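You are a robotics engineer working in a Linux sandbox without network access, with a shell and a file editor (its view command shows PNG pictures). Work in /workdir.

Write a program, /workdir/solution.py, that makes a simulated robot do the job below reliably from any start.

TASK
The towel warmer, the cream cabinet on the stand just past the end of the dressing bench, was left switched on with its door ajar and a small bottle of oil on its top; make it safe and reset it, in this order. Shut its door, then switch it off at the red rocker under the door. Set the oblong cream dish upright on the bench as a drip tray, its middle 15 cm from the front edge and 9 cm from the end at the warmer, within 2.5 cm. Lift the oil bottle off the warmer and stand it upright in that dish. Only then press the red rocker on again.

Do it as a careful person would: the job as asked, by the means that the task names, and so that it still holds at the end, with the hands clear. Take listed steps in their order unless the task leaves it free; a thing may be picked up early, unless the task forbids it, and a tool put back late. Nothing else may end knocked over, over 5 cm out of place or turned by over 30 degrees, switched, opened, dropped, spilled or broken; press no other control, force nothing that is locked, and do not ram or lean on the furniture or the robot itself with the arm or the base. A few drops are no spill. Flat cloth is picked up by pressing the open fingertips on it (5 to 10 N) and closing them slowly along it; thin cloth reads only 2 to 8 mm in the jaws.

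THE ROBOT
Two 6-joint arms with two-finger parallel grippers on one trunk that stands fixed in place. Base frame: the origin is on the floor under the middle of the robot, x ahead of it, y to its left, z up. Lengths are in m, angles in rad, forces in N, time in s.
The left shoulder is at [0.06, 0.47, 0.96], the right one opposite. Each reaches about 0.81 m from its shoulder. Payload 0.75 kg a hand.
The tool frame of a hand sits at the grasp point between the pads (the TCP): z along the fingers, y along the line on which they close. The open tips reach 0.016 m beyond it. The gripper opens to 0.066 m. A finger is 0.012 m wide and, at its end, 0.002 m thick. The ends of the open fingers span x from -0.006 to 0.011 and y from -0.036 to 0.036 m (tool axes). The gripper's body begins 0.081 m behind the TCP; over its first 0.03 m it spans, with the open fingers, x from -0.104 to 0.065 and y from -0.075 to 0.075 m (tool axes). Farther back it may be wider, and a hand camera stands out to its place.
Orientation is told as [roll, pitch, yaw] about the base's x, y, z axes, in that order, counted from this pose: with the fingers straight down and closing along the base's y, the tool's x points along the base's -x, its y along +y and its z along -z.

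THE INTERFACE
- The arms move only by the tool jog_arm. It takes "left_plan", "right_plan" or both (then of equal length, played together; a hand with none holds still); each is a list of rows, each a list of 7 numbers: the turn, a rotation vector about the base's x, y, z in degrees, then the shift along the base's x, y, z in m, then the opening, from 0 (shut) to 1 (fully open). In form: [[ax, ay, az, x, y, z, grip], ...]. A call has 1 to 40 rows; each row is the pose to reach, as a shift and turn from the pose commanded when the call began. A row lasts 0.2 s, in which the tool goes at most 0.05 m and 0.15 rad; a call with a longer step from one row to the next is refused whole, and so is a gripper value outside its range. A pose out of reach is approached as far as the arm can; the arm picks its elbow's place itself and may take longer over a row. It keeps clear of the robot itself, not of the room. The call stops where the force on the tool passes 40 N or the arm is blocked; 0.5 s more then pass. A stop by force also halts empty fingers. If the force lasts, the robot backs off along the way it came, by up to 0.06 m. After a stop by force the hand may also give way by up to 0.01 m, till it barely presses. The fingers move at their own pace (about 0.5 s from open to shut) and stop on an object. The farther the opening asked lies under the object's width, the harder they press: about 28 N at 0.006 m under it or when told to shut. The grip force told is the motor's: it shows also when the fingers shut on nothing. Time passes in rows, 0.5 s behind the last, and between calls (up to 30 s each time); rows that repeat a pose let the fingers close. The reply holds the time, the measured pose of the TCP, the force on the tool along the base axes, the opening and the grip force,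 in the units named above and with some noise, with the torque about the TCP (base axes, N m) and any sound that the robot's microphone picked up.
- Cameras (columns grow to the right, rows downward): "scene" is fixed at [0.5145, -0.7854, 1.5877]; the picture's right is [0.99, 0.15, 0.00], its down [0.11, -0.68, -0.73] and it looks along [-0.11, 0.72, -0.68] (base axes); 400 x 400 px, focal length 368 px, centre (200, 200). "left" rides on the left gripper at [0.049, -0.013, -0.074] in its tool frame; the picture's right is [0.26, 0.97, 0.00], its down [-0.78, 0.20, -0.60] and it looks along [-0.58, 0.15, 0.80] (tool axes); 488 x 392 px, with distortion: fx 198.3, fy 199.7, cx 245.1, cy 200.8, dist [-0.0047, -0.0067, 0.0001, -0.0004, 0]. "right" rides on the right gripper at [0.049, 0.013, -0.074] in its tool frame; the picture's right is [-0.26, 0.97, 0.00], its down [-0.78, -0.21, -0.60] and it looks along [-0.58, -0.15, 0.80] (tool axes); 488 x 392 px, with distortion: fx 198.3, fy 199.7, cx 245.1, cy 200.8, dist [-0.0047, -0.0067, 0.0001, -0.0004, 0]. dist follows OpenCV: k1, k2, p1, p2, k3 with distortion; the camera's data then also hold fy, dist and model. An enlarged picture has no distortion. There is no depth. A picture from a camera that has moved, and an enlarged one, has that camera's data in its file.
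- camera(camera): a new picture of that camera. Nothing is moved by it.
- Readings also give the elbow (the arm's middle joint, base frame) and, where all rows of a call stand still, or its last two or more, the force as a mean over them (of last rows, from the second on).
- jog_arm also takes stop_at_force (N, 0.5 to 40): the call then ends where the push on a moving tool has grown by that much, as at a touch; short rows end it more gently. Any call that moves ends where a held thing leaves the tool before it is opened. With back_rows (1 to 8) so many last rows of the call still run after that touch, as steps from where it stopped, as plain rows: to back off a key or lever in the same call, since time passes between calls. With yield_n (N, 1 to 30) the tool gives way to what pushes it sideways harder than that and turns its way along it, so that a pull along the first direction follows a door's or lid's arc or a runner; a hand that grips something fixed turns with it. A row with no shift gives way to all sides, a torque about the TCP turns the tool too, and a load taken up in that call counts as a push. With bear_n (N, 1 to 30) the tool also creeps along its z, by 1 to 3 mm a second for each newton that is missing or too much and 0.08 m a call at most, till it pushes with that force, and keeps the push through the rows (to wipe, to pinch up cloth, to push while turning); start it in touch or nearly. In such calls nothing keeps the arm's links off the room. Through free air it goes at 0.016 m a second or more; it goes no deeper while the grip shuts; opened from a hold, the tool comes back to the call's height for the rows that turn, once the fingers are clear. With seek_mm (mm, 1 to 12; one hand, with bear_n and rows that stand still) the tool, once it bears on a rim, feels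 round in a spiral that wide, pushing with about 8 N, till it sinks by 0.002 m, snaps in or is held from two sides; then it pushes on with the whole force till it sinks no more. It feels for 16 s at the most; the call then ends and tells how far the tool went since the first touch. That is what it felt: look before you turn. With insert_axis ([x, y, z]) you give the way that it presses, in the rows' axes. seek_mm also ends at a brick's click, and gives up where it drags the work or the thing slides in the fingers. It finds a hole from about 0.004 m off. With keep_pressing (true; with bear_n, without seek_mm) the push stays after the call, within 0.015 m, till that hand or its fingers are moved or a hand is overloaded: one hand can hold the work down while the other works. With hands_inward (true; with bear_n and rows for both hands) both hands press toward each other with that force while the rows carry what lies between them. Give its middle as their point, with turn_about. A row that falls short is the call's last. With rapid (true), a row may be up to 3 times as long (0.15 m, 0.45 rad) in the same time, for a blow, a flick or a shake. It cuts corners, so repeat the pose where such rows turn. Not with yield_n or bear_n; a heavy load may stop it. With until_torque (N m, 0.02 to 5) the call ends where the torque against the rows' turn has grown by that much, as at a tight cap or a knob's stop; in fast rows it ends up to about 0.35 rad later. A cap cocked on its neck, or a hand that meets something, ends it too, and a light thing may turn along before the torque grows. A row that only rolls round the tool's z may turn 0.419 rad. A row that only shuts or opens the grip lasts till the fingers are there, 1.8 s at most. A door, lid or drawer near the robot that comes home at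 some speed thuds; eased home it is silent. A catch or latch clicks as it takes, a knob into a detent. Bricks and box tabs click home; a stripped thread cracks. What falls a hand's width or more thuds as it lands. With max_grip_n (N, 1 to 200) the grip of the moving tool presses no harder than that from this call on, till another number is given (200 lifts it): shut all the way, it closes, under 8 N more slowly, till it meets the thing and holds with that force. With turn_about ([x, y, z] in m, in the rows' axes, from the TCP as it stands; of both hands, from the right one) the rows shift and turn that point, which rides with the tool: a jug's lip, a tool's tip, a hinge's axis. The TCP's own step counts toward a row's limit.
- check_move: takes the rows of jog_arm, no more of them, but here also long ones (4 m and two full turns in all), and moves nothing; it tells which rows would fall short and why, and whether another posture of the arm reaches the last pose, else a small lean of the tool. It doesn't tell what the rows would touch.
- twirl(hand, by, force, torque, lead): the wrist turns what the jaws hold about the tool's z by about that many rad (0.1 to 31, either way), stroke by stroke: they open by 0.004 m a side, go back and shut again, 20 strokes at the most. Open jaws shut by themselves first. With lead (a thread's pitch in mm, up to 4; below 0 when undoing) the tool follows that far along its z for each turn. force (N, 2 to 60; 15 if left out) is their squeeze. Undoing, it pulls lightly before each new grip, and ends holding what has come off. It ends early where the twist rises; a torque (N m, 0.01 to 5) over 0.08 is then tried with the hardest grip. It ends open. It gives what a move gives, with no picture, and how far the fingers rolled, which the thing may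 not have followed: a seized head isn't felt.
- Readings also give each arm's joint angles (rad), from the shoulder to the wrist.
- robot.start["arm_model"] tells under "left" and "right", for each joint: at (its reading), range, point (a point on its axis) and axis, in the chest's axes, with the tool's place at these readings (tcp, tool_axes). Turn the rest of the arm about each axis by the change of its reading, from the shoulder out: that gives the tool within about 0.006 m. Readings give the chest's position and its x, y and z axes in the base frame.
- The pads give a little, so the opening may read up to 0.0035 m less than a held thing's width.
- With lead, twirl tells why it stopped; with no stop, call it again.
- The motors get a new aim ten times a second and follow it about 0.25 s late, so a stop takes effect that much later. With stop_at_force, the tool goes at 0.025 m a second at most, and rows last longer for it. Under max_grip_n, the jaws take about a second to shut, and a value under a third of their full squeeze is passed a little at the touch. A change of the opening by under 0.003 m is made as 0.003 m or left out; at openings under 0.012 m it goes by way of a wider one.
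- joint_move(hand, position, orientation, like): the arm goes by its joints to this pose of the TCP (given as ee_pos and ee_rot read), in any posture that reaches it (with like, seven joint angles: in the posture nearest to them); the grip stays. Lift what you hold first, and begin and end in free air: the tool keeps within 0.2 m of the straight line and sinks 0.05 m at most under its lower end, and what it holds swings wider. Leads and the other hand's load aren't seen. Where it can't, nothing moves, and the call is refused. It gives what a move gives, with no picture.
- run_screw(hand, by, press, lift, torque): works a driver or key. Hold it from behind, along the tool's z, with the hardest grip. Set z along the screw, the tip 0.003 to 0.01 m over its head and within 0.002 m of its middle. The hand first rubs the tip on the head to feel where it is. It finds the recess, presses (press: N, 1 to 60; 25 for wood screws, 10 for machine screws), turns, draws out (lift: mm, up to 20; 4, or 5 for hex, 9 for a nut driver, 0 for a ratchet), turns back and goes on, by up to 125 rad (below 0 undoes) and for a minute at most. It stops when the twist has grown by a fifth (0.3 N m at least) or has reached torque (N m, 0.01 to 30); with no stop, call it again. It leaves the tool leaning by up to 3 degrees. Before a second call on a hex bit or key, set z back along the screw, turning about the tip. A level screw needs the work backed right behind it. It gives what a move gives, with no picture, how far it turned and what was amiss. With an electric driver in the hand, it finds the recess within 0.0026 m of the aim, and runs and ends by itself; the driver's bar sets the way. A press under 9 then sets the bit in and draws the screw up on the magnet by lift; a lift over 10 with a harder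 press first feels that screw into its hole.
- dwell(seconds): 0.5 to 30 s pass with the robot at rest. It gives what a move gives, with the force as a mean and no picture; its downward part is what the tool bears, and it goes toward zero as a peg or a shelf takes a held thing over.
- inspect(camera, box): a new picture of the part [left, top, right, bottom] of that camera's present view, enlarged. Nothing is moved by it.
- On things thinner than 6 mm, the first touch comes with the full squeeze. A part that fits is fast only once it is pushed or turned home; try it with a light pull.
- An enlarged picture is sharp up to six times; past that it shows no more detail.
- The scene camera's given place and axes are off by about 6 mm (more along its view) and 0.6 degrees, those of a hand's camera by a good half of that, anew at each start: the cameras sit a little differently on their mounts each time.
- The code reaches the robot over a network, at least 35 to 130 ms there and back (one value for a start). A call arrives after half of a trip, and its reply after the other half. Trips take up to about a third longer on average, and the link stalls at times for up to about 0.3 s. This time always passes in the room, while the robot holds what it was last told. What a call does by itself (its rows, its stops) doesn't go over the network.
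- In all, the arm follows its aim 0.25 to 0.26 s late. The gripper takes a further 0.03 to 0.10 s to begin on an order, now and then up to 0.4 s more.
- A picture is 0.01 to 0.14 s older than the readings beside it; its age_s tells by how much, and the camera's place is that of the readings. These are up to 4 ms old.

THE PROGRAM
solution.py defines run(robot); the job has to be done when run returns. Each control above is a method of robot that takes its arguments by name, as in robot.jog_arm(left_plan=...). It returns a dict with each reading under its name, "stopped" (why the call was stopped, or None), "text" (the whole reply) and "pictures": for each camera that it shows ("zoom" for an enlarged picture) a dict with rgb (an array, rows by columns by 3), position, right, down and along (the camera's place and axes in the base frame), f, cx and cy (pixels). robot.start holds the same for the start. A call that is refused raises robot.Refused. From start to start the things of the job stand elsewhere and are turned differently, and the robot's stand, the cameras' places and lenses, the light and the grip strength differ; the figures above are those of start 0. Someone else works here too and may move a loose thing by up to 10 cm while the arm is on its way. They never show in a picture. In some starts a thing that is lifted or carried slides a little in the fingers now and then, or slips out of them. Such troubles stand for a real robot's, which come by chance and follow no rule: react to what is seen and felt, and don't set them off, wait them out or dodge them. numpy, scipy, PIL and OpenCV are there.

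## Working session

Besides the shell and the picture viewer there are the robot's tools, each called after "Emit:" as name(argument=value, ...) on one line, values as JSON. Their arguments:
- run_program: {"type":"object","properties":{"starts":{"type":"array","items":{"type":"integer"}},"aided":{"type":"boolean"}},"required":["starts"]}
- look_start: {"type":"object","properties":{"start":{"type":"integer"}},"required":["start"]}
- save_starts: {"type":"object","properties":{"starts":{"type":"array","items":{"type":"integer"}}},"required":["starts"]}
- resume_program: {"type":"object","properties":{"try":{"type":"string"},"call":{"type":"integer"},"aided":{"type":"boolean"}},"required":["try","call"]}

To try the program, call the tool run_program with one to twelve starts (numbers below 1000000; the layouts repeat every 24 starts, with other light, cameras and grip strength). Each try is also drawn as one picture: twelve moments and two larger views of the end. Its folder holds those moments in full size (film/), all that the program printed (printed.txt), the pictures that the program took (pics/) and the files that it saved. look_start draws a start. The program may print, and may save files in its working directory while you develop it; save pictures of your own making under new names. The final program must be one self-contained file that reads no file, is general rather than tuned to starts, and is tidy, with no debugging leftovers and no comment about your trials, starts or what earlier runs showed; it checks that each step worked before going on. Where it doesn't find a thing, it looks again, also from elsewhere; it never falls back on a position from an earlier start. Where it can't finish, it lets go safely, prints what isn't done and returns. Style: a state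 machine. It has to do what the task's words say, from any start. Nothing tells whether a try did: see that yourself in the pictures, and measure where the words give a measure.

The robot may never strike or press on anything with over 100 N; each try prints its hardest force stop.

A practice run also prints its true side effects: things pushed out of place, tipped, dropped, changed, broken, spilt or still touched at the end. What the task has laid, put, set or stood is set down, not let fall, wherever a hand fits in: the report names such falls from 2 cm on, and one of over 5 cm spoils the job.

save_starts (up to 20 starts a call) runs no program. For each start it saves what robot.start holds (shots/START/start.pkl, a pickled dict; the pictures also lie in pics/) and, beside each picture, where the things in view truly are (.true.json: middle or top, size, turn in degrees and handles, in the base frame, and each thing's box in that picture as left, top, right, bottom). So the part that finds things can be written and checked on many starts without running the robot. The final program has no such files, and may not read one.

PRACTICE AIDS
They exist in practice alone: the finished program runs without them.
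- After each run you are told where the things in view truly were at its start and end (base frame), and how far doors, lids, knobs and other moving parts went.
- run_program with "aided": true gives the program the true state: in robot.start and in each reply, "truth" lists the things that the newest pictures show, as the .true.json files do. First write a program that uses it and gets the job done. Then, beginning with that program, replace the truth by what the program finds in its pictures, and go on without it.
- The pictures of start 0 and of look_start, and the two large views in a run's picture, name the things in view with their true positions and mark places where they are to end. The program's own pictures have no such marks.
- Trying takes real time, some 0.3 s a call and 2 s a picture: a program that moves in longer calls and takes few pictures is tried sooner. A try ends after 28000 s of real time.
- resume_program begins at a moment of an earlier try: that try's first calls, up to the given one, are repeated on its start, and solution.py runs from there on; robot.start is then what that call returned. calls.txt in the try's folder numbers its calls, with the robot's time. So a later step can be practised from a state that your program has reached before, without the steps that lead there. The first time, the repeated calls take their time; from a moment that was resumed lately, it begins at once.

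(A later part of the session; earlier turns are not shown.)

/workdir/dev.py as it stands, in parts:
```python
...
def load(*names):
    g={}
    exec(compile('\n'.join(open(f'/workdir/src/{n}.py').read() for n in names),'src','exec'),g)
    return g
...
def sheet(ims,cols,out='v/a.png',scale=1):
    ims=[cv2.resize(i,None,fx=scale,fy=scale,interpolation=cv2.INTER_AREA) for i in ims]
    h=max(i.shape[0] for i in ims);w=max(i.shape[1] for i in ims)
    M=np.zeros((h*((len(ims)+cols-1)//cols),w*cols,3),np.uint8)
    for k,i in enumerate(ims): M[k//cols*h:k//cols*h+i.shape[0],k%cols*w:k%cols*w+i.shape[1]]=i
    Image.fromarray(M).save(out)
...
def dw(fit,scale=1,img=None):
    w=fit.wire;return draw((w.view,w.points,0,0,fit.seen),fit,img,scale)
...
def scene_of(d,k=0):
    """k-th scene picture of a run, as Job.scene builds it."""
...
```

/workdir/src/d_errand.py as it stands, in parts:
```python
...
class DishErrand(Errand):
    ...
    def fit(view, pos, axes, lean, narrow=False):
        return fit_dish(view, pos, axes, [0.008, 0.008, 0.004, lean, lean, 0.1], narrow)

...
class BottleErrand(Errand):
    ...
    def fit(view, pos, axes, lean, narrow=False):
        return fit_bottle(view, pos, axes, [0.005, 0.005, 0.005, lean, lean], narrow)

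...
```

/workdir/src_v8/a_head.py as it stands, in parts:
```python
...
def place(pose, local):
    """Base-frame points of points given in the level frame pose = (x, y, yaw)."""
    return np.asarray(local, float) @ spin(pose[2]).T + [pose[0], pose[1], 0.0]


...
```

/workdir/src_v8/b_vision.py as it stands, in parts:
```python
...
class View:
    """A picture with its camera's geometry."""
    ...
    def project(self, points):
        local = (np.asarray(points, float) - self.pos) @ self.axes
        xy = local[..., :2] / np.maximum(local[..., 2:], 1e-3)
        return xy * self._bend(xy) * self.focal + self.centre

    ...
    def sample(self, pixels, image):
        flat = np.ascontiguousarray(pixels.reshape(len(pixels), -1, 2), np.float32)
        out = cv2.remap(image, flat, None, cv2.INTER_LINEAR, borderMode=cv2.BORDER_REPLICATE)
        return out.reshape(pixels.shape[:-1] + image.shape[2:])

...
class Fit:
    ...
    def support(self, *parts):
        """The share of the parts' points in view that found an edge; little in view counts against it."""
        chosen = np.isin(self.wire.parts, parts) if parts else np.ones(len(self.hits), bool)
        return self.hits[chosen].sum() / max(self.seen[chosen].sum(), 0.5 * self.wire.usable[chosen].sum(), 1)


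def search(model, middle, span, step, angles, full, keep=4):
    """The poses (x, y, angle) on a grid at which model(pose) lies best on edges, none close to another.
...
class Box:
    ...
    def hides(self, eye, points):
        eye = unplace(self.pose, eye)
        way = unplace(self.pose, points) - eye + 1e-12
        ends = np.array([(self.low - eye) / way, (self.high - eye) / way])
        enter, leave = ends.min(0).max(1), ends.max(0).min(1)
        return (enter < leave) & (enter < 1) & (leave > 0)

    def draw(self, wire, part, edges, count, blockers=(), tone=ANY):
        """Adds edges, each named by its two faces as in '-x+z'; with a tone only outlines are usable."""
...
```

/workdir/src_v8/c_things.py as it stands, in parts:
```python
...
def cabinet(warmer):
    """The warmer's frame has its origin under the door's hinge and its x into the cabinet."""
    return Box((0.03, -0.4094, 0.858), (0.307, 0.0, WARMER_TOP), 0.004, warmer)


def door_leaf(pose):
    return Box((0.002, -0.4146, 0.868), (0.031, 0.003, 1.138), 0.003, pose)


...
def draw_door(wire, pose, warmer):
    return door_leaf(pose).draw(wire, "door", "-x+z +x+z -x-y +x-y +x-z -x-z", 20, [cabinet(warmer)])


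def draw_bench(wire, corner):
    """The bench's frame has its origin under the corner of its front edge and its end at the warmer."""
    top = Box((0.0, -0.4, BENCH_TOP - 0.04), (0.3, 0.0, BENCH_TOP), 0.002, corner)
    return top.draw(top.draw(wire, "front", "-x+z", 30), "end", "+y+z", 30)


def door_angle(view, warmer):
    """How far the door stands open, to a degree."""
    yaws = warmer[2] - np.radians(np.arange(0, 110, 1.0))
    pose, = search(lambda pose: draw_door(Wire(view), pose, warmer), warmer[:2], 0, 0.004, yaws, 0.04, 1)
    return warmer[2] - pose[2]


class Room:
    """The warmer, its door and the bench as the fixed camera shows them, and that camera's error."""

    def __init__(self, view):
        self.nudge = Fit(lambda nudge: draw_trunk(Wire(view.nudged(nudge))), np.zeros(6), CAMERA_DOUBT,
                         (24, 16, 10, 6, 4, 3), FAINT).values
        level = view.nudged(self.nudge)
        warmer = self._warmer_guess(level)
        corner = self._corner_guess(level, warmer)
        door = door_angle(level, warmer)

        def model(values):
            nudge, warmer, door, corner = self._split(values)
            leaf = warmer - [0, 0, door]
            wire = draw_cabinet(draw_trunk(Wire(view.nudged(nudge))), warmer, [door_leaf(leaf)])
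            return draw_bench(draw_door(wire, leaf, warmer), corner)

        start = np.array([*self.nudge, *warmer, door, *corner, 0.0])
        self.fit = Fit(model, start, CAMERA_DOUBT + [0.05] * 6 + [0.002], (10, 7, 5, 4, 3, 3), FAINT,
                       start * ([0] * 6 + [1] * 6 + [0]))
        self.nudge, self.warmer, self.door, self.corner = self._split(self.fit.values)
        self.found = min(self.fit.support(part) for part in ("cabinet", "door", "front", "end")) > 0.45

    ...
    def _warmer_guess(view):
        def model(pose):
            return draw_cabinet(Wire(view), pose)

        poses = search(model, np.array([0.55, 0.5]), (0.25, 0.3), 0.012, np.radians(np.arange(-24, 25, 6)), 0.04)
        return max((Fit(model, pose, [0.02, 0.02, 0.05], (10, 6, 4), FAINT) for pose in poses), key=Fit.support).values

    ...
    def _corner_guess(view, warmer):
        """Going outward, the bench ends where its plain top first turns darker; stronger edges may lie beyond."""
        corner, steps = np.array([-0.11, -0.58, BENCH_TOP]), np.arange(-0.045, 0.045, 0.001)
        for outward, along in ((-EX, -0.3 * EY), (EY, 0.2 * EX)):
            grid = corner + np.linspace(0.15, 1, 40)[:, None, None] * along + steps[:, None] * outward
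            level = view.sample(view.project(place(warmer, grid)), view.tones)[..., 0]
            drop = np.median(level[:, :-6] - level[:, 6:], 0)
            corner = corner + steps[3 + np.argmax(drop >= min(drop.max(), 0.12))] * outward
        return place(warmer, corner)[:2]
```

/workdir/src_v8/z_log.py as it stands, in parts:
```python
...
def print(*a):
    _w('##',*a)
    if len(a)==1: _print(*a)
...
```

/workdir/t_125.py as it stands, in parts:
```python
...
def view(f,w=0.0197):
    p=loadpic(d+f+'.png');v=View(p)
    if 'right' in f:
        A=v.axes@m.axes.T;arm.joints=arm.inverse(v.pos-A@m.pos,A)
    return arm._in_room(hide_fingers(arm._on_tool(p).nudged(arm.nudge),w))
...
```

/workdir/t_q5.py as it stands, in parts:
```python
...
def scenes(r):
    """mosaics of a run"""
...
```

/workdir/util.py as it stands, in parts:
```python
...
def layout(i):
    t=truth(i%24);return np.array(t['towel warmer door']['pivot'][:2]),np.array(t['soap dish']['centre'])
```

Emit:
run_program(starts=[93,94,95,96,97,98,99,100,101,102,103,104])

```text
start 93: the program ran to its end; ended at 256 s after 237 calls; force stops 0; side effects: none; picture: runs/035_start93/film.png
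truly, at the start (base frame, m): towel warmer door middle [0.538, 0.343, 0.999], turned to 25.0 degrees (shut 0.0, open 110.0); soap dish middle [0.57, -0.28, 0.862], turned 180.0 degrees; dressing bench top top [0.89, -0.81, 0.85], turned -180.0 degrees; oil dropper bottle middle [0.68, 0.24, 1.18], turned 180.0 degrees; lid middle [0.68, 0.24, 1.214], turned -180.0 degrees
truly, at the end (base frame, m): towel warmer door middle [0.627, 0.329, 0.999], turned to 0.0 degrees (shut 0.0, open 110.0); towel warmer switch middle [0.628, 0.18, 0.834], turned to 7.0 degrees (shut -7.0, open 7.0); soap dish middle [0.654, -0.132, 0.862], turned 180.0 degrees; oil dropper bottle middle [0.655, -0.134, 0.899], turned 148.0 degrees
truly, parts that move: towel warmer door turns from 0 (shut) to 110 (open) degrees: 25 at the start, 0 to 25 on the way, 0 at the end; towel warmer switch turns from -7 (shut) to 7 (open) degrees: 7 at the start, -7 to 7 on the way, 7 at the end; bench top left drawer slides from 0 (shut) to 430 (open) mm: 0 at the start, 0 to 0 on the way, 0 at the end
done

start 94: the program ran to its end; ended at 251 s after 230 calls; force stops 0; side effects: none; picture: runs/035_start94/film.png
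truly, at the start (base frame, m): towel warmer door middle [0.438, 0.343, 0.999], turned to 25.0 degrees (shut 0.0, open 110.0); soap dish middle [0.592, -0.252, 0.862], turned 180.0 degrees; dressing bench top top [0.79, -0.81, 0.85], turned -180.0 degrees; oil dropper bottle middle [0.58, 0.24, 1.18], turned 180.0 degrees; lid middle [0.58, 0.24, 1.214], turned -180.0 degrees
truly, at the end (base frame, m): towel warmer door middle [0.527, 0.329, 0.999], turned to 0.0 degrees (shut 0.0, open 110.0); towel warmer switch middle [0.528, 0.18, 0.834], turned to 7.0 degrees (shut -7.0, open 7.0); soap dish middle [0.557, -0.135, 0.862], turned 180.0 degrees; oil dropper bottle middle [0.557, -0.133, 0.899], turned 140.0 degrees
truly, parts that move: towel warmer door turns from 0 (shut) to 110 (open) degrees: 25 at the start, 0 to 25 on the way, 0 at the end; towel warmer switch turns from -7 (shut) to 7 (open) degrees: 7 at the start, -7 to 7 on the way, 7 at the end; bench top left drawer slides from 0 (shut) to 430 (open) mm: 0 at the start, 0 to 0 on the way, 0 at the end
done

start 95: the program ran to its end; ended at 248 s after 231 calls; force stops 0; side effects: none; picture: runs/035_start95/film.png
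truly, at the start (base frame, m): towel warmer door middle [0.438, 0.343, 0.999], turned to 25.0 degrees (shut 0.0, open 110.0); soap dish middle [0.574, -0.204, 0.862], turned 180.0 degrees; dressing bench top top [0.79, -0.81, 0.85], turned -180.0 degrees; oil dropper bottle middle [0.58, 0.24, 1.18], turned 180.0 degrees; lid middle [0.58, 0.24, 1.214], turned -180.0 degrees
truly, at the end (base frame, m): towel warmer door middle [0.527, 0.329, 0.999], turned to 0.0 degrees (shut 0.0, open 110.0); towel warmer switch middle [0.528, 0.18, 0.834], turned to 7.0 degrees (shut -7.0, open 7.0); soap dish middle [0.553, -0.134, 0.862], turned 180.0 degrees; oil dropper bottle middle [0.553, -0.135, 0.899], turned 140.0 degrees
truly, parts that move: towel warmer door turns from 0 (shut) to 110 (open) degrees: 25 at the start, 0 to 25 on the way, 0 at the end; towel warmer switch turns from -7 (shut) to 7 (open) degrees: 7 at the start, -7 to 7 on the way, 7 at the end; bench top left drawer slides from 0 (shut) to 430 (open) mm: 0 at the start, 0 to 0 on the way, 0 at the end
done

start 96: the program ran to its end; ended at 283 s after 260 calls; force stops 0; side effects: none; picture: runs/035_start96/film.png
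truly, at the start (base frame, m): towel warmer door middle [0.488, 0.293, 0.999], turned to 25.0 degrees (shut 0.0, open 110.0); soap dish middle [0.593, -0.429, 0.862], turned 180.0 degrees; oil dropper bottle middle [0.63, 0.19, 1.18], turned 180.0 degrees; lid middle [0.63, 0.19, 1.214], turned -180.0 degrees
truly, at the end (base frame, m): towel warmer door middle [0.577, 0.279, 0.999], turned to 0.0 degrees (shut 0.0, open 110.0); towel warmer switch middle [0.578, 0.13, 0.834], turned to 7.0 degrees (shut -7.0, open 7.0); soap dish middle [0.609, -0.185, 0.862], turned 180.0 degrees; oil dropper bottle middle [0.607, -0.185, 0.899], turned 131.0 degrees
truly, parts that move: towel warmer door turns from 0 (shut) to 110 (open) degrees: 25 at the start, 0 to 25 on the way, 0 at the end; towel warmer switch turns from -7 (shut) to 7 (open) degrees: 7 at the start, -7 to 7 on the way, 7 at the end; bench top left drawer slides from 0 (shut) to 430 (open) mm: 0 at the start, 0 to 0 on the way, 0 at the end
done

start 97: the program ran to its end; ended at 274 s after 235 calls; force stops 0; side effects: none; picture: runs/035_start97/film.png
truly, at the start (base frame, m): towel warmer door middle [0.388, 0.293, 0.999], turned to 25.0 degrees (shut 0.0, open 110.0); soap dish middle [0.468, -0.259, 0.862], turned 180.0 degrees; dressing bench top top [0.74, -0.86, 0.85], turned -180.0 degrees; oil dropper bottle middle [0.53, 0.19, 1.18], turned 180.0 degrees; lid middle [0.53, 0.19, 1.214], turned -180.0 degrees; rubber duck middle [0.629, -0.51, 0.888], turned -140.0 degrees
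truly, at the end (base frame, m): towel warmer door middle [0.477, 0.279, 0.999], turned to 0.0 degrees (shut 0.0, open 110.0); towel warmer switch middle [0.478, 0.13, 0.834], turned to 7.0 degrees (shut -7.0, open 7.0); soap dish middle [0.503, -0.181, 0.862], turned -179.0 degrees; oil dropper bottle middle [0.504, -0.181, 0.899], turned 140.0 degrees
truly, parts that move: towel warmer door turns from 0 (shut) to 110 (open) degrees: 25 at the start, 0 to 25 on the way, 0 at the end; towel warmer switch turns from -7 (shut) to 7 (open) degrees: 7 at the start, -7 to 7 on the way, 7 at the end; bench top left drawer slides from 0 (shut) to 430 (open) mm: 0 at the start, 0 to 0 on the way, 0 at the end
done

start 98: the program ran to its end; ended at 267 s after 246 calls; force stops 0; side effects: none; picture: runs/035_start98/film.png
truly, at the start (base frame, m): towel warmer door middle [0.488, 0.293, 0.999], turned to 25.0 degrees (shut 0.0, open 110.0); towel warmer switch middle [0.578, 0.13, 0.834], turned to 7.0 degrees (shut -7.0, open 7.0); soap dish middle [0.537, -0.203, 0.862], turned 180.0 degrees; dressing bench top top [0.84, -0.86, 0.85], turned -180.0 degrees; oil dropper bottle middle [0.63, 0.19, 1.18], turned 180.0 degrees; lid middle [0.63, 0.19, 1.214], turned -180.0 degrees
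truly, at the end (base frame, m): towel warmer door middle [0.577, 0.279, 0.999], turned to 0.0 degrees (shut 0.0, open 110.0); towel warmer switch middle [0.578, 0.13, 0.834], turned to 7.0 degrees (shut -7.0, open 7.0); soap dish middle [0.602, -0.169, 0.862], turned -180.0 degrees; oil dropper bottle middle [0.602, -0.169, 0.899], turned 134.0 degrees; lid middle [0.602, -0.169, 0.934], turned 134.0 degrees
truly, parts that move: towel warmer door turns from 0 (shut) to 110 (open) degrees: 25 at the start, 0 to 25 on the way, 0 at the end; towel warmer switch turns from -7 (shut) to 7 (open) degrees: 7 at the start, -7 to 7 on the way, 7 at the end; bench top left drawer slides from 0 (shut) to 430 (open) mm: 0 at the start, 0 to 0 on the way, 0 at the end
survey: the warmer and the bench are not made out
survey: the warmer and the bench are not made out
done

start 99: the program ran to its end; ended at 280 s after 264 calls; force stops 0; side effects: none; picture: runs/035_start99/film.png
truly, at the start (base frame, m): towel warmer door middle [0.388, 0.293, 0.999], turned to 25.0 degrees (shut 0.0, open 110.0); soap dish middle [0.417, -0.188, 0.862], turned 180.0 degrees; oil dropper bottle middle [0.53, 0.19, 1.18], turned 180.0 degrees; lid middle [0.53, 0.19, 1.214], turned -180.0 degrees
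truly, at the end (base frame, m): towel warmer door middle [0.477, 0.279, 0.999], turned to 0.0 degrees (shut 0.0, open 110.0); towel warmer switch middle [0.478, 0.13, 0.834], turned to 7.0 degrees (shut -7.0, open 7.0); soap dish middle [0.505, -0.181, 0.862], turned 180.0 degrees; oil dropper bottle middle [0.506, -0.183, 0.899], turned 142.0 degrees
truly, parts that move: towel warmer door turns from 0 (shut) to 110 (open) degrees: 25 at the start, 0 to 25 on the way, 0 at the end; towel warmer switch turns from -7 (shut) to 7 (open) degrees: 7 at the start, -7 to 7 on the way, 7 at the end; bench top left drawer slides from 0 (shut) to 430 (open) mm: 0 at the start, 0 to 0 on the way, 0 at the end
done

start 100: the program ran to its end; ended at 272 s after 235 calls; force stops 0; side effects: none; picture: runs/035_start100/film.png
truly, at the start (base frame, m): towel warmer door middle [0.438, 0.443, 0.999], turned to 25.0 degrees (shut 0.0, open 110.0); soap dish middle [0.482, -0.242, 0.862], turned 180.0 degrees; dressing bench top top [0.79, -0.71, 0.85], turned -180.0 degrees; oil dropper bottle middle [0.58, 0.34, 1.18], turned 180.0 degrees; lid middle [0.58, 0.34, 1.214], turned -180.0 degrees
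truly, at the end (base frame, m): towel warmer door middle [0.527, 0.429, 0.999], turned to 0.0 degrees (shut 0.0, open 110.0); towel warmer switch middle [0.528, 0.28, 0.834], turned to 7.0 degrees (shut -7.0, open 7.0); soap dish middle [0.557, -0.034, 0.862], turned -180.0 degrees; oil dropper bottle middle [0.557, -0.034, 0.899], turned 135.0 degrees
truly, parts that move: towel warmer door turns from 0 (shut) to 110 (open) degrees: 25 at the start, 0 to 25 on the way, 0 at the end; towel warmer switch turns from -7 (shut) to 7 (open) degrees: 7 at the start, -7 to 7 on the way, 7 at the end; bench top left drawer slides from 0 (shut) to 430 (open) mm: 0 at the start, 0 to 0 on the way, 0 at the end
done

start 101: the program ran to its end; ended at 304 s after 260 calls; force stops 0; side effects: none; picture: runs/035_start101/film.png
truly, at the start (base frame, m): towel warmer door middle [0.438, 0.443, 0.999], turned to 25.0 degrees (shut 0.0, open 110.0); soap dish middle [0.602, -0.167, 0.862], turned 180.0 degrees; dressing bench top top [0.79, -0.71, 0.85], turned -180.0 degrees; oil dropper bottle middle [0.58, 0.34, 1.18], turned 180.0 degrees; lid middle [0.58, 0.34, 1.214], turned -180.0 degrees
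truly, at the end (base frame, m): towel warmer door middle [0.527, 0.429, 0.999], turned to 0.0 degrees (shut 0.0, open 110.0); towel warmer switch middle [0.528, 0.28, 0.834], turned to 7.0 degrees (shut -7.0, open 7.0); soap dish middle [0.552, -0.033, 0.862], turned -180.0 degrees; oil dropper bottle middle [0.553, -0.035, 0.899], turned 135.0 degrees
truly, parts that move: towel warmer door turns from 0 (shut) to 110 (open) degrees: 25 at the start, 0 to 25 on the way, 0 at the end; towel warmer switch turns from -7 (shut) to 7 (open) degrees: 7 at the start, -7 to 7 on the way, 7 at the end; bench top left drawer slides from 0 (shut) to 430 (open) mm: 0 at the start, 0 to 0 on the way, 0 at the end
stand the bottle: the right arm was stopped in row 5 (right hand): the held thing left the tool; the commanded pose is now the measured one
take stock: the bottle has left the fingers
done

start 102: the program ran to its end; ended at 290 s after 270 calls; force stops 0; side effects: none; picture: runs/035_start102/film.png
truly, at the start (base frame, m): towel warmer door middle [0.538, 0.343, 0.999], turned to 25.0 degrees (shut 0.0, open 110.0); soap dish middle [0.558, -0.358, 0.862], turned 180.0 degrees; dressing bench top top [0.89, -0.81, 0.85], turned -180.0 degrees; oil dropper bottle middle [0.68, 0.24, 1.18], turned 180.0 degrees; lid middle [0.68, 0.24, 1.214], turned -180.0 degrees
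truly, at the end (base frame, m): towel warmer door middle [0.627, 0.329, 0.999], turned to 0.0 degrees (shut 0.0, open 110.0); towel warmer switch middle [0.628, 0.18, 0.834], turned to 7.0 degrees (shut -7.0, open 7.0); soap dish middle [0.654, -0.133, 0.862], turned 180.0 degrees; oil dropper bottle middle [0.652, -0.131, 0.899], turned 148.0 degrees
truly, parts that move: towel warmer door turns from 0 (shut) to 110 (open) degrees: 25 at the start, 0 to 25 on the way, 0 at the end; towel warmer switch turns from -7 (shut) to 7 (open) degrees: 7 at the start, -7 to 7 on the way, 7 at the end; bench top left drawer slides from 0 (shut) to 430 (open) mm: 0 at the start, 0 to 0 on the way, 0 at the end
set the dish: the right arm was stopped in row 18 (right hand): the held thing left the tool; the commanded pose is now the measured one
take stock: the dish has left the fingers
done

start 103: the program ran to its end; ended at 259 s after 230 calls; force stops 0; side effects: none; picture: runs/035_start103/film.png
truly, at the start (base frame, m): towel warmer door middle [0.438, 0.443, 0.999], turned to 25.0 degrees (shut 0.0, open 110.0); soap dish middle [0.622, -0.184, 0.862], turned 180.0 degrees; dressing bench top top [0.79, -0.71, 0.85], turned -180.0 degrees; oil dropper bottle middle [0.58, 0.34, 1.18], turned 180.0 degrees; lid middle [0.58, 0.34, 1.214], turned -180.0 degrees
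truly, at the end (base frame, m): towel warmer door middle [0.527, 0.429, 0.999], turned to 0.0 degrees (shut 0.0, open 110.0); towel warmer switch middle [0.528, 0.28, 0.834], turned to 7.0 degrees (shut -7.0, open 7.0); soap dish middle [0.552, -0.036, 0.862], turned -180.0 degrees; oil dropper bottle middle [0.553, -0.036, 0.899], turned 135.0 degrees
truly, parts that move: towel warmer door turns from 0 (shut) to 110 (open) degrees: 25 at the start, 0 to 25 on the way, 0 at the end; towel warmer switch turns from -7 (shut) to 7 (open) degrees: 7 at the start, -7 to 7 on the way, 7 at the end; bench top left drawer slides from 0 (shut) to 430 (open) mm: 0 at the start, 0 to 0 on the way, 0 at the end
done

start 104: the program ran to its end; ended at 261 s after 237 calls; force stops 0; side effects: none; picture: runs/035_start104/film.png
truly, at the start (base frame, m): towel warmer door middle [0.488, 0.393, 0.999], turned to 25.0 degrees (shut 0.0, open 110.0); soap dish middle [0.559, -0.288, 0.862], turned 180.0 degrees; dressing bench top top [0.84, -0.76, 0.85], turned -180.0 degrees; oil dropper bottle middle [0.63, 0.29, 1.18], turned 180.0 degrees; lid middle [0.63, 0.29, 1.214], turned -180.0 degrees
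truly, at the end (base frame, m): towel warmer door middle [0.577, 0.379, 0.999], turned to 0.0 degrees (shut 0.0, open 110.0); towel warmer switch middle [0.578, 0.23, 0.834], turned to 7.0 degrees (shut -7.0, open 7.0); soap dish middle [0.602, -0.084, 0.862], turned -179.0 degrees; oil dropper bottle middle [0.601, -0.086, 0.899], turned 138.0 degrees
truly, parts that move: towel warmer door turns from 0 (shut) to 110 (open) degrees: 25 at the start, 0 to 25 on the way, 0 at the end; towel warmer switch turns from -7 (shut) to 7 (open) degrees: 7 at the start, -7 to 7 on the way, 7 at the end; bench top left drawer slides from 0 (shut) to 430 (open) mm: 0 at the start, 0 to 0 on the way, 0 at the end
done
```

```bash
cd /workdir; cat > t_98.py <<'E'
from t_v import *
import sys
d=sys.argv[1];ims=[]
for k in range(int(sys.argv[2])):
    v=View(scene_of(d,k));r=Room(v)
    print(r.warmer.round(4),np.degrees(r.door).round(1),r.corner.round(4),{p:round(float(r.fit.support(p)),2) for p in('trunk','cabinet','door','front','end')},r.nudge.round(4))
    ims.append(dw(r.fit))
sheet(ims[:1]+ims[-1:],2)
E
python t_98.py runs/035_start98 3
```

```text
[ 0.2886  0.5006 -0.0029] 0.2 [ 0.2085 -0.0527 -0.0026] {'trunk': 0.77, 'cabinet': 0.52, 'door': 0.16, 'front': 1.0, 'end': 0.32} [ 0.0001  0.0004  0.0011 -0.0013 -0.0088  0.0103]
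[ 0.5643  0.484  -0.0006] 26.1 [ 0.4501 -0.0763 -0.0008] {'trunk': 0.74, 'cabinet': 0.38, 'door': 0.68, 'front': 1.0, 'end': 0.53} [-0.0021  0.0019  0.0031 -0.0011 -0.0063  0.009 ]
[ 0.5661  0.4865 -0.0021] 26.1 [ 0.4505 -0.0763 -0.0022] {'trunk': 0.77, 'cabinet': 0.53, 'door': 0.64, 'front': 1.0, 'end': 0.53} [-0.0018  0.0016  0.0025 -0.0013 -0.0067  0.0093]
```

View /workdir/v/a.png

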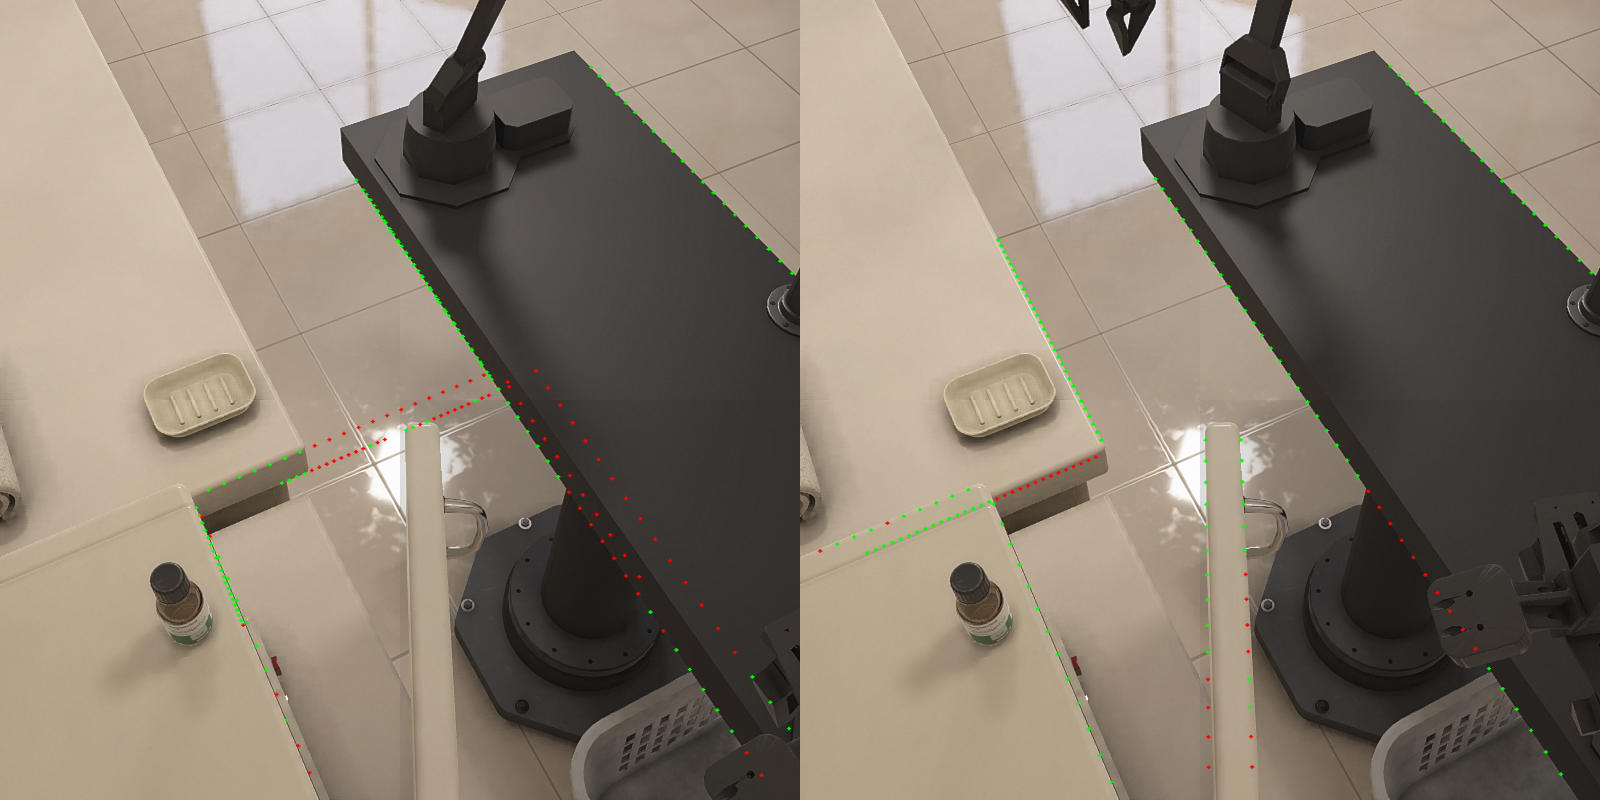

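```bash
cd /workdir; python - <<'E'
import glob,json,re,numpy as np
seen={}
for f in sorted(glob.glob('runs/*/pics/000_scene.json'))+glob.glob('shots/*/pics/000_scene.json'):
    s=int(re.search(r'(?:start|shots/)(\d+)',f).group(1));j=json.load(open(f))
    seen[s]=(np.round(j['position'],2),np.round(j['along'],2),round(j['f']))
print(len(seen))
odd=[s for s in seen if seen[s][1][1]<0.3]
for s in sorted(odd): print(s,s%24,*seen[s])
P=np.array([seen[s][0] for s in seen if s not in odd]);print(P.min(0),P.max(0))
A=np.array([seen[s][1] for s in seen if s not in odd]);print(A.min(0),A.max(0))
for s in sorted(seen):
    if s%24==2: print(s,*seen[s])
E
ls shots | wc -l; ls shots/1000 shots/1000/pics; cat util.py; cat t_rooms2.py
```

```text
157
98 2 [0.6  0.49 1.81] [-0.25 -0.51 -0.83] 479
[-0.11 -1.8   1.49] [ 0.97 -0.42  2.21]
[-0.53  0.47 -0.86] [ 0.41  0.84 -0.49]
2 [ 0.8  -0.66  1.55] [-0.5   0.65 -0.57] 337
26 [ 0.72 -1.    1.78] [-0.26  0.76 -0.59] 550
50 [ 0.7  -0.71  1.56] [-0.38  0.72 -0.58] 370
74 [ 0.62 -0.63  1.69] [-0.27  0.64 -0.72] 398
98 [0.6  0.49 1.81] [-0.25 -0.51 -0.83] 479
122 [ 0.78 -0.71  1.5 ] [-0.48  0.7  -0.53] 347
1010 [ 0.77 -0.69  1.54] [-0.45  0.69 -0.57] 349
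1034 [ 0.73 -0.7   1.56] [-0.41  0.7  -0.58] 360
81
shots/1000:
pics
start.pkl

shots/1000/pics:
000_left.json
000_left.png
000_left.true.json
000_right.json
000_right.png
000_right.true.json
000_scene.json
000_scene.png
000_scene.true.json
import json,pickle,numpy as np,cv2
from PIL import Image
np.set_printoptions(precision=4,suppress=True,linewidth=200)
def loadpic(png):
    c=json.load(open(png[:-4]+'.json'))
    c={k:(np.array(v) if isinstance(v,list) else v) for k,v in c.items()}
    c['rgb']=np.array(Image.open(png).convert('RGB'))
    return c
def proj(c,P):
    P=np.atleast_2d(P)-c['position']
    x,y,z=P@c['right'],P@c['down'],P@c['along']
    x=x/z;y=y/z
    if 'dist' in c:
        k1,k2,p1,p2,k3=c['dist'];r2=x*x+y*y;s=1+k1*r2+k2*r2*r2
        x,y=x*s,y*s
    return np.c_[c['cx']+c['f']*x,c['cy']+c.get('fy',c['f'])*y]
def ray(c,uv):
    uv=np.atleast_2d(uv).astype(float)
    x=(uv[:,0]-c['cx'])/c['f'];y=(uv[:,1]-c['cy'])/c.get('fy',c['f'])
    return x[:,None]*c['right']+y[:,None]*c['down']+c['along']
def onz(c,uv,z):
    d=ray(c,uv);t=(z-c['position'][2])/d[:,2]
    return c['position']+t[:,None]*d
def truth(i,cam='scene'):
    return {x['name']:x for x in json.load(open(f'shots/{i}/pics/000_{cam}.true.json'))['things']}
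def start(i): return pickle.load(open(f'shots/{i}/start.pkl','rb'))
import glob
def mosaic(d,first=1):
    fs=sorted(glob.glob(d+'/pics/*_zoom.png'))[first-1:first+3]
    ps=[loadpic(f) for f in fs]
    c=dict(ps[0]);c['rgb']=np.vstack([np.hstack([ps[0]['rgb'],ps[1]['rgb']]),np.hstack([ps[2]['rgb'],ps[3]['rgb']])])
    return c
def layout(i):
    t=truth(i%24);return np.array(t['towel warmer door']['pivot'][:2]),np.array(t['soap dish']['centre'])
from t_v import *
import sys
R=pickle.load(open(f'/tmp/rooms{sys.argv[1]}.pkl','rb'));E=[]
for s,o in R.items():
    v=View(scene_of(o['d'],0));r=Room(v)
    g0=Room._corner_guess(v.nudged(r.nudge),r.warmer)
    E.append([s,*(place(r.corner,(0.15,-0.09,0))[:2]-o['tc']-[0.15,-0.09])*1e3,*(g0-r.corner[:2])*1e3,*(r.warmer[:2]-o['tw'])*1e3,100*min(r.fit.support(p) for p in('cabinet','door','front','end'))])
np.save(f'/tmp/E{sys.argv[1]}.npy',E)
```

Emit:
save_starts(starts=[2018,2042,2066,2090,2114,2138,2162,2186,2210,2234,2258,2282,2306,2330,2354,2378,2402,2426,2450,2474])

```text
shots/2018: start.pkl, pics/000_scene.true.json, pics/000_right.true.json, pics/000_left.true.json
shots/2042: start.pkl, pics/000_scene.true.json, pics/000_right.true.json, pics/000_left.true.json
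shots/2066: start.pkl, pics/000_scene.true.json, pics/000_right.true.json, pics/000_left.true.json
shots/2090: start.pkl, pics/000_scene.true.json, pics/000_right.true.json, pics/000_left.true.json
shots/2114: start.pkl, pics/000_scene.true.json, pics/000_right.true.json, pics/000_left.true.json
shots/2138: start.pkl, pics/000_scene.true.json, pics/000_right.true.json, pics/000_left.true.json
shots/2162: start.pkl, pics/000_scene.true.json, pics/000_right.true.json, pics/000_left.true.json
shots/2186: start.pkl, pics/000_scene.true.json, pics/000_right.true.json, pics/000_left.true.json
shots/2210: start.pkl, pics/000_scene.true.json, pics/000_right.true.json, pics/000_left.true.json
shots/2234: start.pkl, pics/000_scene.true.json, pics/000_right.true.json, pics/000_left.true.json
shots/2258: start.pkl, pics/000_scene.true.json, pics/000_right.true.json, pics/000_left.true.json
shots/2282: start.pkl, pics/000_scene.true.json, pics/000_right.true.json, pics/000_left.true.json
shots/2306: start.pkl, pics/000_scene.true.json, pics/000_right.true.json, pics/000_left.true.json
shots/2330: start.pkl, pics/000_scene.true.json, pics/000_right.true.json, pics/000_left.true.json
shots/2354: start.pkl, pics/000_scene.true.json, pics/000_right.true.json, pics/000_left.true.json
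shots/2378: start.pkl, pics/000_scene.true.json, pics/000_right.true.json, pics/000_left.true.json
shots/2402: start.pkl, pics/000_scene.true.json, pics/000_right.true.json, pics/000_left.true.json
shots/2426: start.pkl, pics/000_scene.true.json, pics/000_right.true.json, pics/000_left.true.json
shots/2450: start.pkl, pics/000_scene.true.json, pics/000_right.true.json, pics/000_left.true.json
shots/2474: start.pkl, pics/000_scene.true.json, pics/000_right.true.json, pics/000_left.true.json
```

Emit:
save_starts(starts=[3000,3001,3002,3003,3004,3005,3006,3007,3008,3009,3010,3011,3012,3013,3014,3015,3016,3017,3018,3019])

```text
shots/3000: start.pkl, pics/000_scene.true.json, pics/000_right.true.json, pics/000_left.true.json
shots/3001: start.pkl, pics/000_scene.true.json, pics/000_right.true.json, pics/000_left.true.json
shots/3002: start.pkl, pics/000_scene.true.json, pics/000_right.true.json, pics/000_left.true.json
shots/3003: start.pkl, pics/000_scene.true.json, pics/000_right.true.json, pics/000_left.true.json
shots/3004: start.pkl, pics/000_scene.true.json, pics/000_right.true.json, pics/000_left.true.json
shots/3005: start.pkl, pics/000_scene.true.json, pics/000_right.true.json, pics/000_left.true.json
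shots/3006: start.pkl, pics/000_scene.true.json, pics/000_right.true.json, pics/000_left.true.json
shots/3007: start.pkl, pics/000_scene.true.json, pics/000_right.true.json, pics/000_left.true.json
shots/3008: start.pkl, pics/000_scene.true.json, pics/000_right.true.json, pics/000_left.true.json
shots/3009: start.pkl, pics/000_scene.true.json, pics/000_right.true.json, pics/000_left.true.json
shots/3010: start.pkl, pics/000_scene.true.json, pics/000_right.true.json, pics/000_left.true.json
shots/3011: start.pkl, pics/000_scene.true.json, pics/000_right.true.json, pics/000_left.true.json
shots/3012: start.pkl, pics/000_scene.true.json, pics/000_right.true.json, pics/000_left.true.json
shots/3013: start.pkl, pics/000_scene.true.json, pics/000_right.true.json, pics/000_left.true.json
shots/3014: start.pkl, pics/000_scene.true.json, pics/000_right.true.json, pics/000_left.true.json
shots/3015: start.pkl, pics/000_scene.true.json, pics/000_right.true.json, pics/000_left.true.json
shots/3016: start.pkl, pics/000_scene.true.json, pics/000_right.true.json, pics/000_left.true.json
shots/3017: start.pkl, pics/000_scene.true.json, pics/000_right.true.json, pics/000_left.true.json
shots/3018: start.pkl, pics/000_scene.true.json, pics/000_right.true.json, pics/000_left.true.json
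shots/3019: start.pkl, pics/000_scene.true.json, pics/000_right.true.json, pics/000_left.true.json
```

```bash
cd /workdir; cat > t_cams.py <<'E'
import glob,json,re,numpy as np,sys
seen={}
for f in sorted(glob.glob('runs/*/pics/000_scene.json'))+glob.glob('shots/*/pics/000_scene.json'):
    s=int(re.search(r'(?:start|shots/)(\d+)',f).group(1));j=json.load(open(f))
    seen[s]=(np.round(j['position'],2),np.round(j['along'],2),round(j['f']))
print(len(seen))
az={s:np.degrees(np.arctan2(*seen[s][1][1::-1]))%360 for s in seen}
print(np.histogram(list(az.values()),np.arange(0,361,15))[0])
for s in sorted(seen):
    if not 58<az[s]<132: print(s,s%24,*seen[s],round(az[s]))
E
python t_cams.py
```

```text
197
[ 0  0  0  3  7  8 28 97 53  0  0  0  0  0  0  0  1  0  0  0  0  0  0  0]
13 13 [-0.07 -0.51  1.73] [ 0.41  0.56 -0.72] 402 54
37 13 [-0.11 -0.65  2.07] [ 0.32  0.51 -0.8 ] 550 58
98 2 [0.6  0.49 1.81] [-0.25 -0.51 -0.83] 479 244
```

```bash
cd /workdir; python - <<'E'
from dev import *
ims=[np.array(Image.open(f).convert('RGB')) for f in ('runs/035_start98/pics/000_left.png','runs/035_start97/pics/000_left.png','runs/035_start100/pics/000_left.png')]
sheet(ims,3)
E
cat t_rooms.py; cat src/x_run.py | head -40
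```

```text
from t_v import *
import re,sys
ds={d.split('start')[1]:d for d in sorted(glob.glob('runs/01[89]_*')+glob.glob('runs/02*_*'))}
ds=list(ds.items())[int(sys.argv[1])::2];out={}
for s,d in ds:
    try: r=Room(View(scene_of(d,0)))
    except Exception as e: continue
    txt=open(d+'/log.txt').read();b=np.array(eval(re.search(r'truth bottle (\[.*?\])',txt)[1]))
    out[int(s)]=dict(d=d,nudge=r.nudge,warmer=r.warmer,corner=r.corner,tw=b[:2]+[-0.0675,0.298],tc=b[:2]+[-0.18,-0.282])
pickle.dump(out,open(f'/tmp/rooms{sys.argv[1]}.pkl','wb'))
def run(robot):
    L=Arm(robot,'left');Rr=Arm(robot,'right')
    L.note=Rr.note=None
    for A in (L,Rr):
        def note(tag,r,A=A):
            A.r=r;LOG.append((tag,A.side,{k:v for k,v in r.items() if k!='pictures'}))
            if r['stopped']: print(tag,r['stopped'][:80])
        A.note=note
    a=-1.1;Rr.go(np.array([0.06+0.24*np.cos(a),-0.47+0.24*np.sin(a),1.16]),attitude(a,np.pi/2))
    for box in ([0,0,200,200],[200,0,400,200],[0,200,200,400],[200,200,400,400]): robot.inspect(camera="scene",box=box)
    piv=np.array(tr(robot.start,'towel warmer door')['pivot'])*[1,1,0]
    dish=np.array(tr(robot.start,'soap dish')['centre'])
    def dp(ang,out): return piv+spin(-np.radians(ang))@[-out-0.016,-0.27,1.07]
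    tilt=np.radians(35)
    L.jog([0,0,0],grip=0)
    p=dp(25,0.05);L.go(p,attitude(L.radial(p),tilt))
    for ang in (25,15,6):
        p=dp(ang,0);L.jog(p-L.pos,rotvec(attitude(L.radial(p),tilt)@L.R.T),step=.01)
    L.jog([.055,0,0],step=.004,stop_at_force=15)
    L.jog([-.08,0,0])
    def visit(A,p,R,name):
        q=np.array(A.ik(p,R));d=np.array([.02,-.04,0,-.03,.04,.03,.04])
        d[1]=-.06;d[3]=.04
        goq(A,q+d,name+'0');goq(A,q,name+'1');A.cam();zoom(robot,p,40)
        goq(A,q+d,name+'2')
    rad=np.radians
    p=piv+[-.08,-.35,.88];visit(L,p,attitude(L.radial(p),rad(28)),'rocker')
    L.jog([0,0,0],grip=1)
    p=piv+[-.15,-.25,1.22];L.go(p,attitude(L.radial(p),rad(20)))
    p=piv+[.067,-.298,1.214];R=attitude(L.radial(p),rad(20));visit(L,p-.08*R[:,2],R,'top')
    p=piv+[-.17,-.42,1.15];L.go(p,attitude(L.radial(p),rad(20)))
    p=piv+[-.06,-.51,.93];visit(L,p,attitude(L.radial(p),rad(20)),'lstand')
    p=piv+[-.17,-.42,1.1];L.go(p,attitude(L.radial(p),rad(20)))
    L.go(np.array([.3,.4,1.16]),attitude(-.3,np.pi/2))
    Rr.go(np.array([.35,-.47,1.1]),attitude(0,rad(60)))
    p=dish+[-.08,0,.08];visit(Rr,p,attitude(0,rad(62),np.pi/2),'dishA')
    p=dish+[-.04,-.045,.08];visit(Rr,p,attitude(0,rad(55)),'dishB')
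    p=piv+[.037,-.67,1.0];visit(Rr,p,attitude(Rr.radial(p),rad(42)),'goal')
    p=piv+[-.05,-.51,.875];R=attitude(Rr.radial(p),rad(42));visit(Rr,p-.08*R[:,2],R,'rstand')
    save()
```

View /workdir/v/a.png

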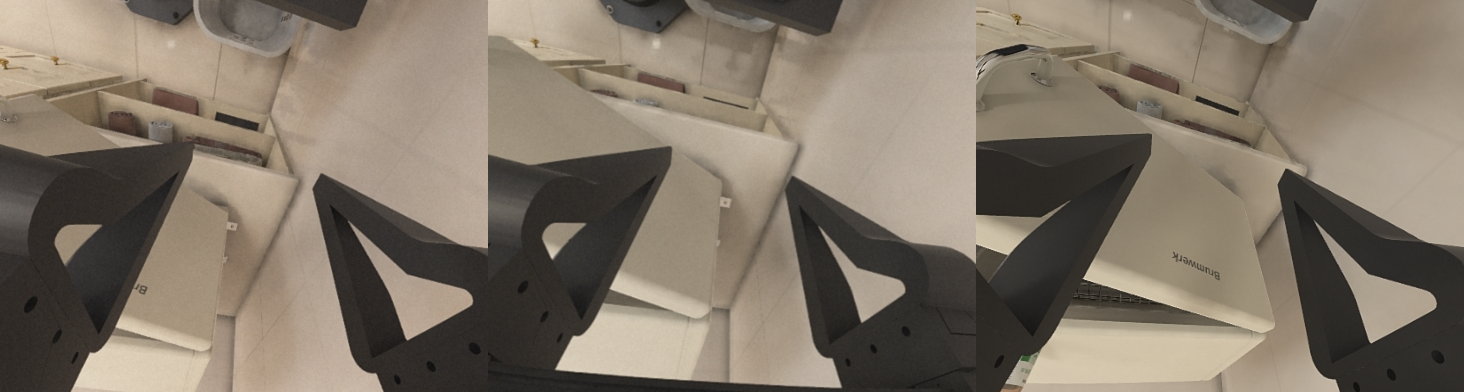

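```bash
cd /workdir; cat > mkscenes.py <<'E'
from t_v import *
import re
ds={int(d.split('start')[1]):d for d in sorted(glob.glob('runs/01[89]_*')+glob.glob('runs/0[23]*_*'))}
out={}
for s,d in ds.items():
    try: p=scene_of(d,0)
    except Exception as e: continue
    out[s]=p
out[-98]=scene_of('runs/035_start98',1);out[-122]=scene_of('runs/035_start98',2)
pickle.dump(out,open('/tmp/scenes.pkl','wb'));print(len(out))
E
python mkscenes.py
cat > ev_room.py <<'E'
from t_v import *
import time,multiprocessing as mp
cv2.setNumThreads(1)
S=pickle.load(open('/tmp/scenes.pkl','rb'))
def one(s):
    t=time.process_time();r=Room(View(S[s]));t=time.process_time()-t;piv=layout(abs(s))[0]
    return [s,*(place(r.corner,(0.15,-0.09,0))[:2]-piv-[0.0375,-0.67])*1e3,*(r.warmer[:2]-piv)*1e3,np.degrees(r.door),*[100*r.fit.support(p) for p in('cabinet','door','front','end')],r.found,t]
if __name__=='__main__':
    E=np.array(mp.Pool(2).map(one,list(S)));np.set_printoptions(precision=1)
    bad=(np.abs(E[:,1:5]).max(1)>11)|(E[:,6:10].min(1)<58)|(E[:,0]%24==2)&(abs(E[:,0])>90)|(E[:,0]<0)
    print(E[bad]);ok=np.abs(E[:,1:5]).max(1)<20;print(len(E),E[ok].mean(0)[1:],E[ok].std(0)[1:],E[:,-2].sum())
E
OMP_NUM_THREADS=1 python ev_room.py
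```

```text
110
[[  66.    -3.4    7.4  -13.4   -6.9   24.    78.5   55.   100.   100.     1.     1.6]
 [  71.    -0.6   -0.3   -5.8   -0.7   24.1   74.3   76.   100.    56.7    1.     1.6]
 [ 122.    -1.6   -0.3   -1.3    0.6   24.8   74.    95.7  100.    93.3    1.     1.7]
 [ 128.    -2.5   -0.    -0.2  -11.6   25.4   74.7   57.   100.   100.     1.     1.7]
 [  98.  -242.3   38.9 -274.4   12.6    0.2   52.4   15.8  100.    32.1    0.     1.4]
 [ -98.    -0.4   15.6    1.3   -4.    26.1   37.5   67.7  100.    53.3    0.     1.4]
 [-122.    -0.1   15.4    3.1   -1.5   26.1   52.5   64.3  100.    53.3    1.     1.4]]
110 [-0.6 -0.7 -0.4 -0.9 24.9 80.1 90.3 97.  97.1  1.   1.7] [ 0.8  3.   1.9  2.7  0.3  9.7 10.9  7.1  8.3  0.1  0.1] 108.0
```

```bash
cd /workdir; python - <<'E'
p='src/c_things.py';t=open(p).read()
def rep(a,b):
    global t
    assert t.count(a)==1,a
    t=t.replace(a,b)
rep('''def draw_bench(wire, corner):''','''def draw_bench(wire, corner, blockers):''')
rep('''top.draw(top.draw(wire, "front", "-x+z", 30), "end", "+y+z", 30)''','''top.draw(top.draw(wire, "front", "-x+z", 30, blockers), "end", "+y+z", 30, blockers)''')
rep('''    """The warmer, its door and the bench as the fixed camera shows them, and that camera's error."""

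    def __init__(self, view):''','''    """The warmer, its door and the bench as a picture shows them, and its camera's error.

    They are searched for, unless another picture has told where they are.
    """

    def __init__(self, view, told=None):''')
rep('''        warmer = self._warmer_guess(level)
        corner = self._corner_guess(level, warmer)
        door = door_angle(level, warmer)
''','''        warmer = told.warmer if told else self._warmer_guess(level)
        corner = told.corner[:2] if told else self._corner_guess(level, warmer)
        door = told.door if told else door_angle(level, warmer)
''')
rep('''draw_door(wire, leaf, warmer), corner)''','''draw_door(wire, leaf, warmer), corner, [cabinet(warmer), door_leaf(leaf)])''')
rep('''np.array([0.55, 0.5]), (0.25, 0.3), 0.012''','''np.array([0.55, 0.55]), (0.18, 0.23), 0.012''')
rep('''            level = view.sample(view.project(place(warmer, grid)), view.tones)[..., 0]
''','''            hidden = cabinet(warmer).hides(view.pos, place(warmer, grid[:, 0]))
            level = view.sample(view.project(place(warmer, grid[~hidden | hidden.all()])), view.tones)[..., 0]
''')
open(p,'w').write(t)
E
OMP_NUM_THREADS=1 python ev_room.py; python t_98.py runs/035_start98 2
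```

```text
[[1002.    -0.8   -0.2    1.3  -15.9   26.3   68.5   40.9  100.   100.     0.     1.1]
 [  66.    -3.4    7.4  -13.5   -6.9   24.    78.5   56.2  100.   100.     1.     1.1]
 [  71.    -0.6   -0.3   -5.8   -0.7   24.1   74.3   75.   100.    56.7    1.     1.2]
 [ 122.    -1.6   -0.3   -1.4    0.7   24.8   74.    93.5  100.    93.3    1.     1.1]
 [ 128.    -2.6   -0.    -0.2  -11.7   25.5   74.7   54.8  100.   100.     1.     1.1]
 [  96.    -1.4   -1.4   -7.3  -16.9   25.6   61.4   58.   100.   100.     1.     1.2]
 [  98.     0.4   14.     3.7   17.4   24.8   57.5   86.4  100.    53.3    1.     0.9]
 [ -98.     0.4   14.     3.7   17.4   24.8   57.5   89.8  100.    53.3    1.     0.9]
 [-122.     0.5   14.1    3.8   17.5   24.8   57.5   89.8  100.    53.3    1.     0.9]]
110 [-0.6 -0.6 -0.3 -0.7 24.9 79.9 89.9 97.  96.8  1.   1.1] [ 0.8  3.1  2.1  4.5  0.3  9.4 11.5  6.9  9.3  0.1  0. ] 109.0
[ 0.5667  0.5054 -0.0036] 24.8 [ 0.4513 -0.0774 -0.0035] {'trunk': 0.77, 'cabinet': 0.57, 'door': 0.86, 'front': 1.0, 'end': 0.53} [-0.     -0.0002 -0.0003 -0.0021 -0.0087  0.0104]
[ 0.5667  0.5054 -0.0034] 24.8 [ 0.4512 -0.0775 -0.0032] {'trunk': 0.74, 'cabinet': 0.57, 'door': 0.9, 'front': 1.0, 'end': 0.53} [-0.0001 -0.0002 -0.0003 -0.0021 -0.0086  0.0105]
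```

```bash
cd /workdir; python - <<'E'
from t_v import *
S=pickle.load(open('/tmp/scenes.pkl','rb'));ims=[]
for s in (98,96,1002):
    v=View(S[s]);r=Room(v);w=r.fit.wire
    c=w.view.project(place(r.warmer,[0.0,-0.45,1.0 if s!=98 else 0.95])).astype(int);h=170
    im=dw(r.fit,2);im=cv2.copyMakeBorder(im,400,400,400,400,0)
    ims.append(im[2*c[1]+400-2*h:2*c[1]+400+2*h,2*c[0]+400-int(1.5*h):2*c[0]+400+int(1.5*h)])
sheet(ims,3)
E
```

```text
(no output)
```

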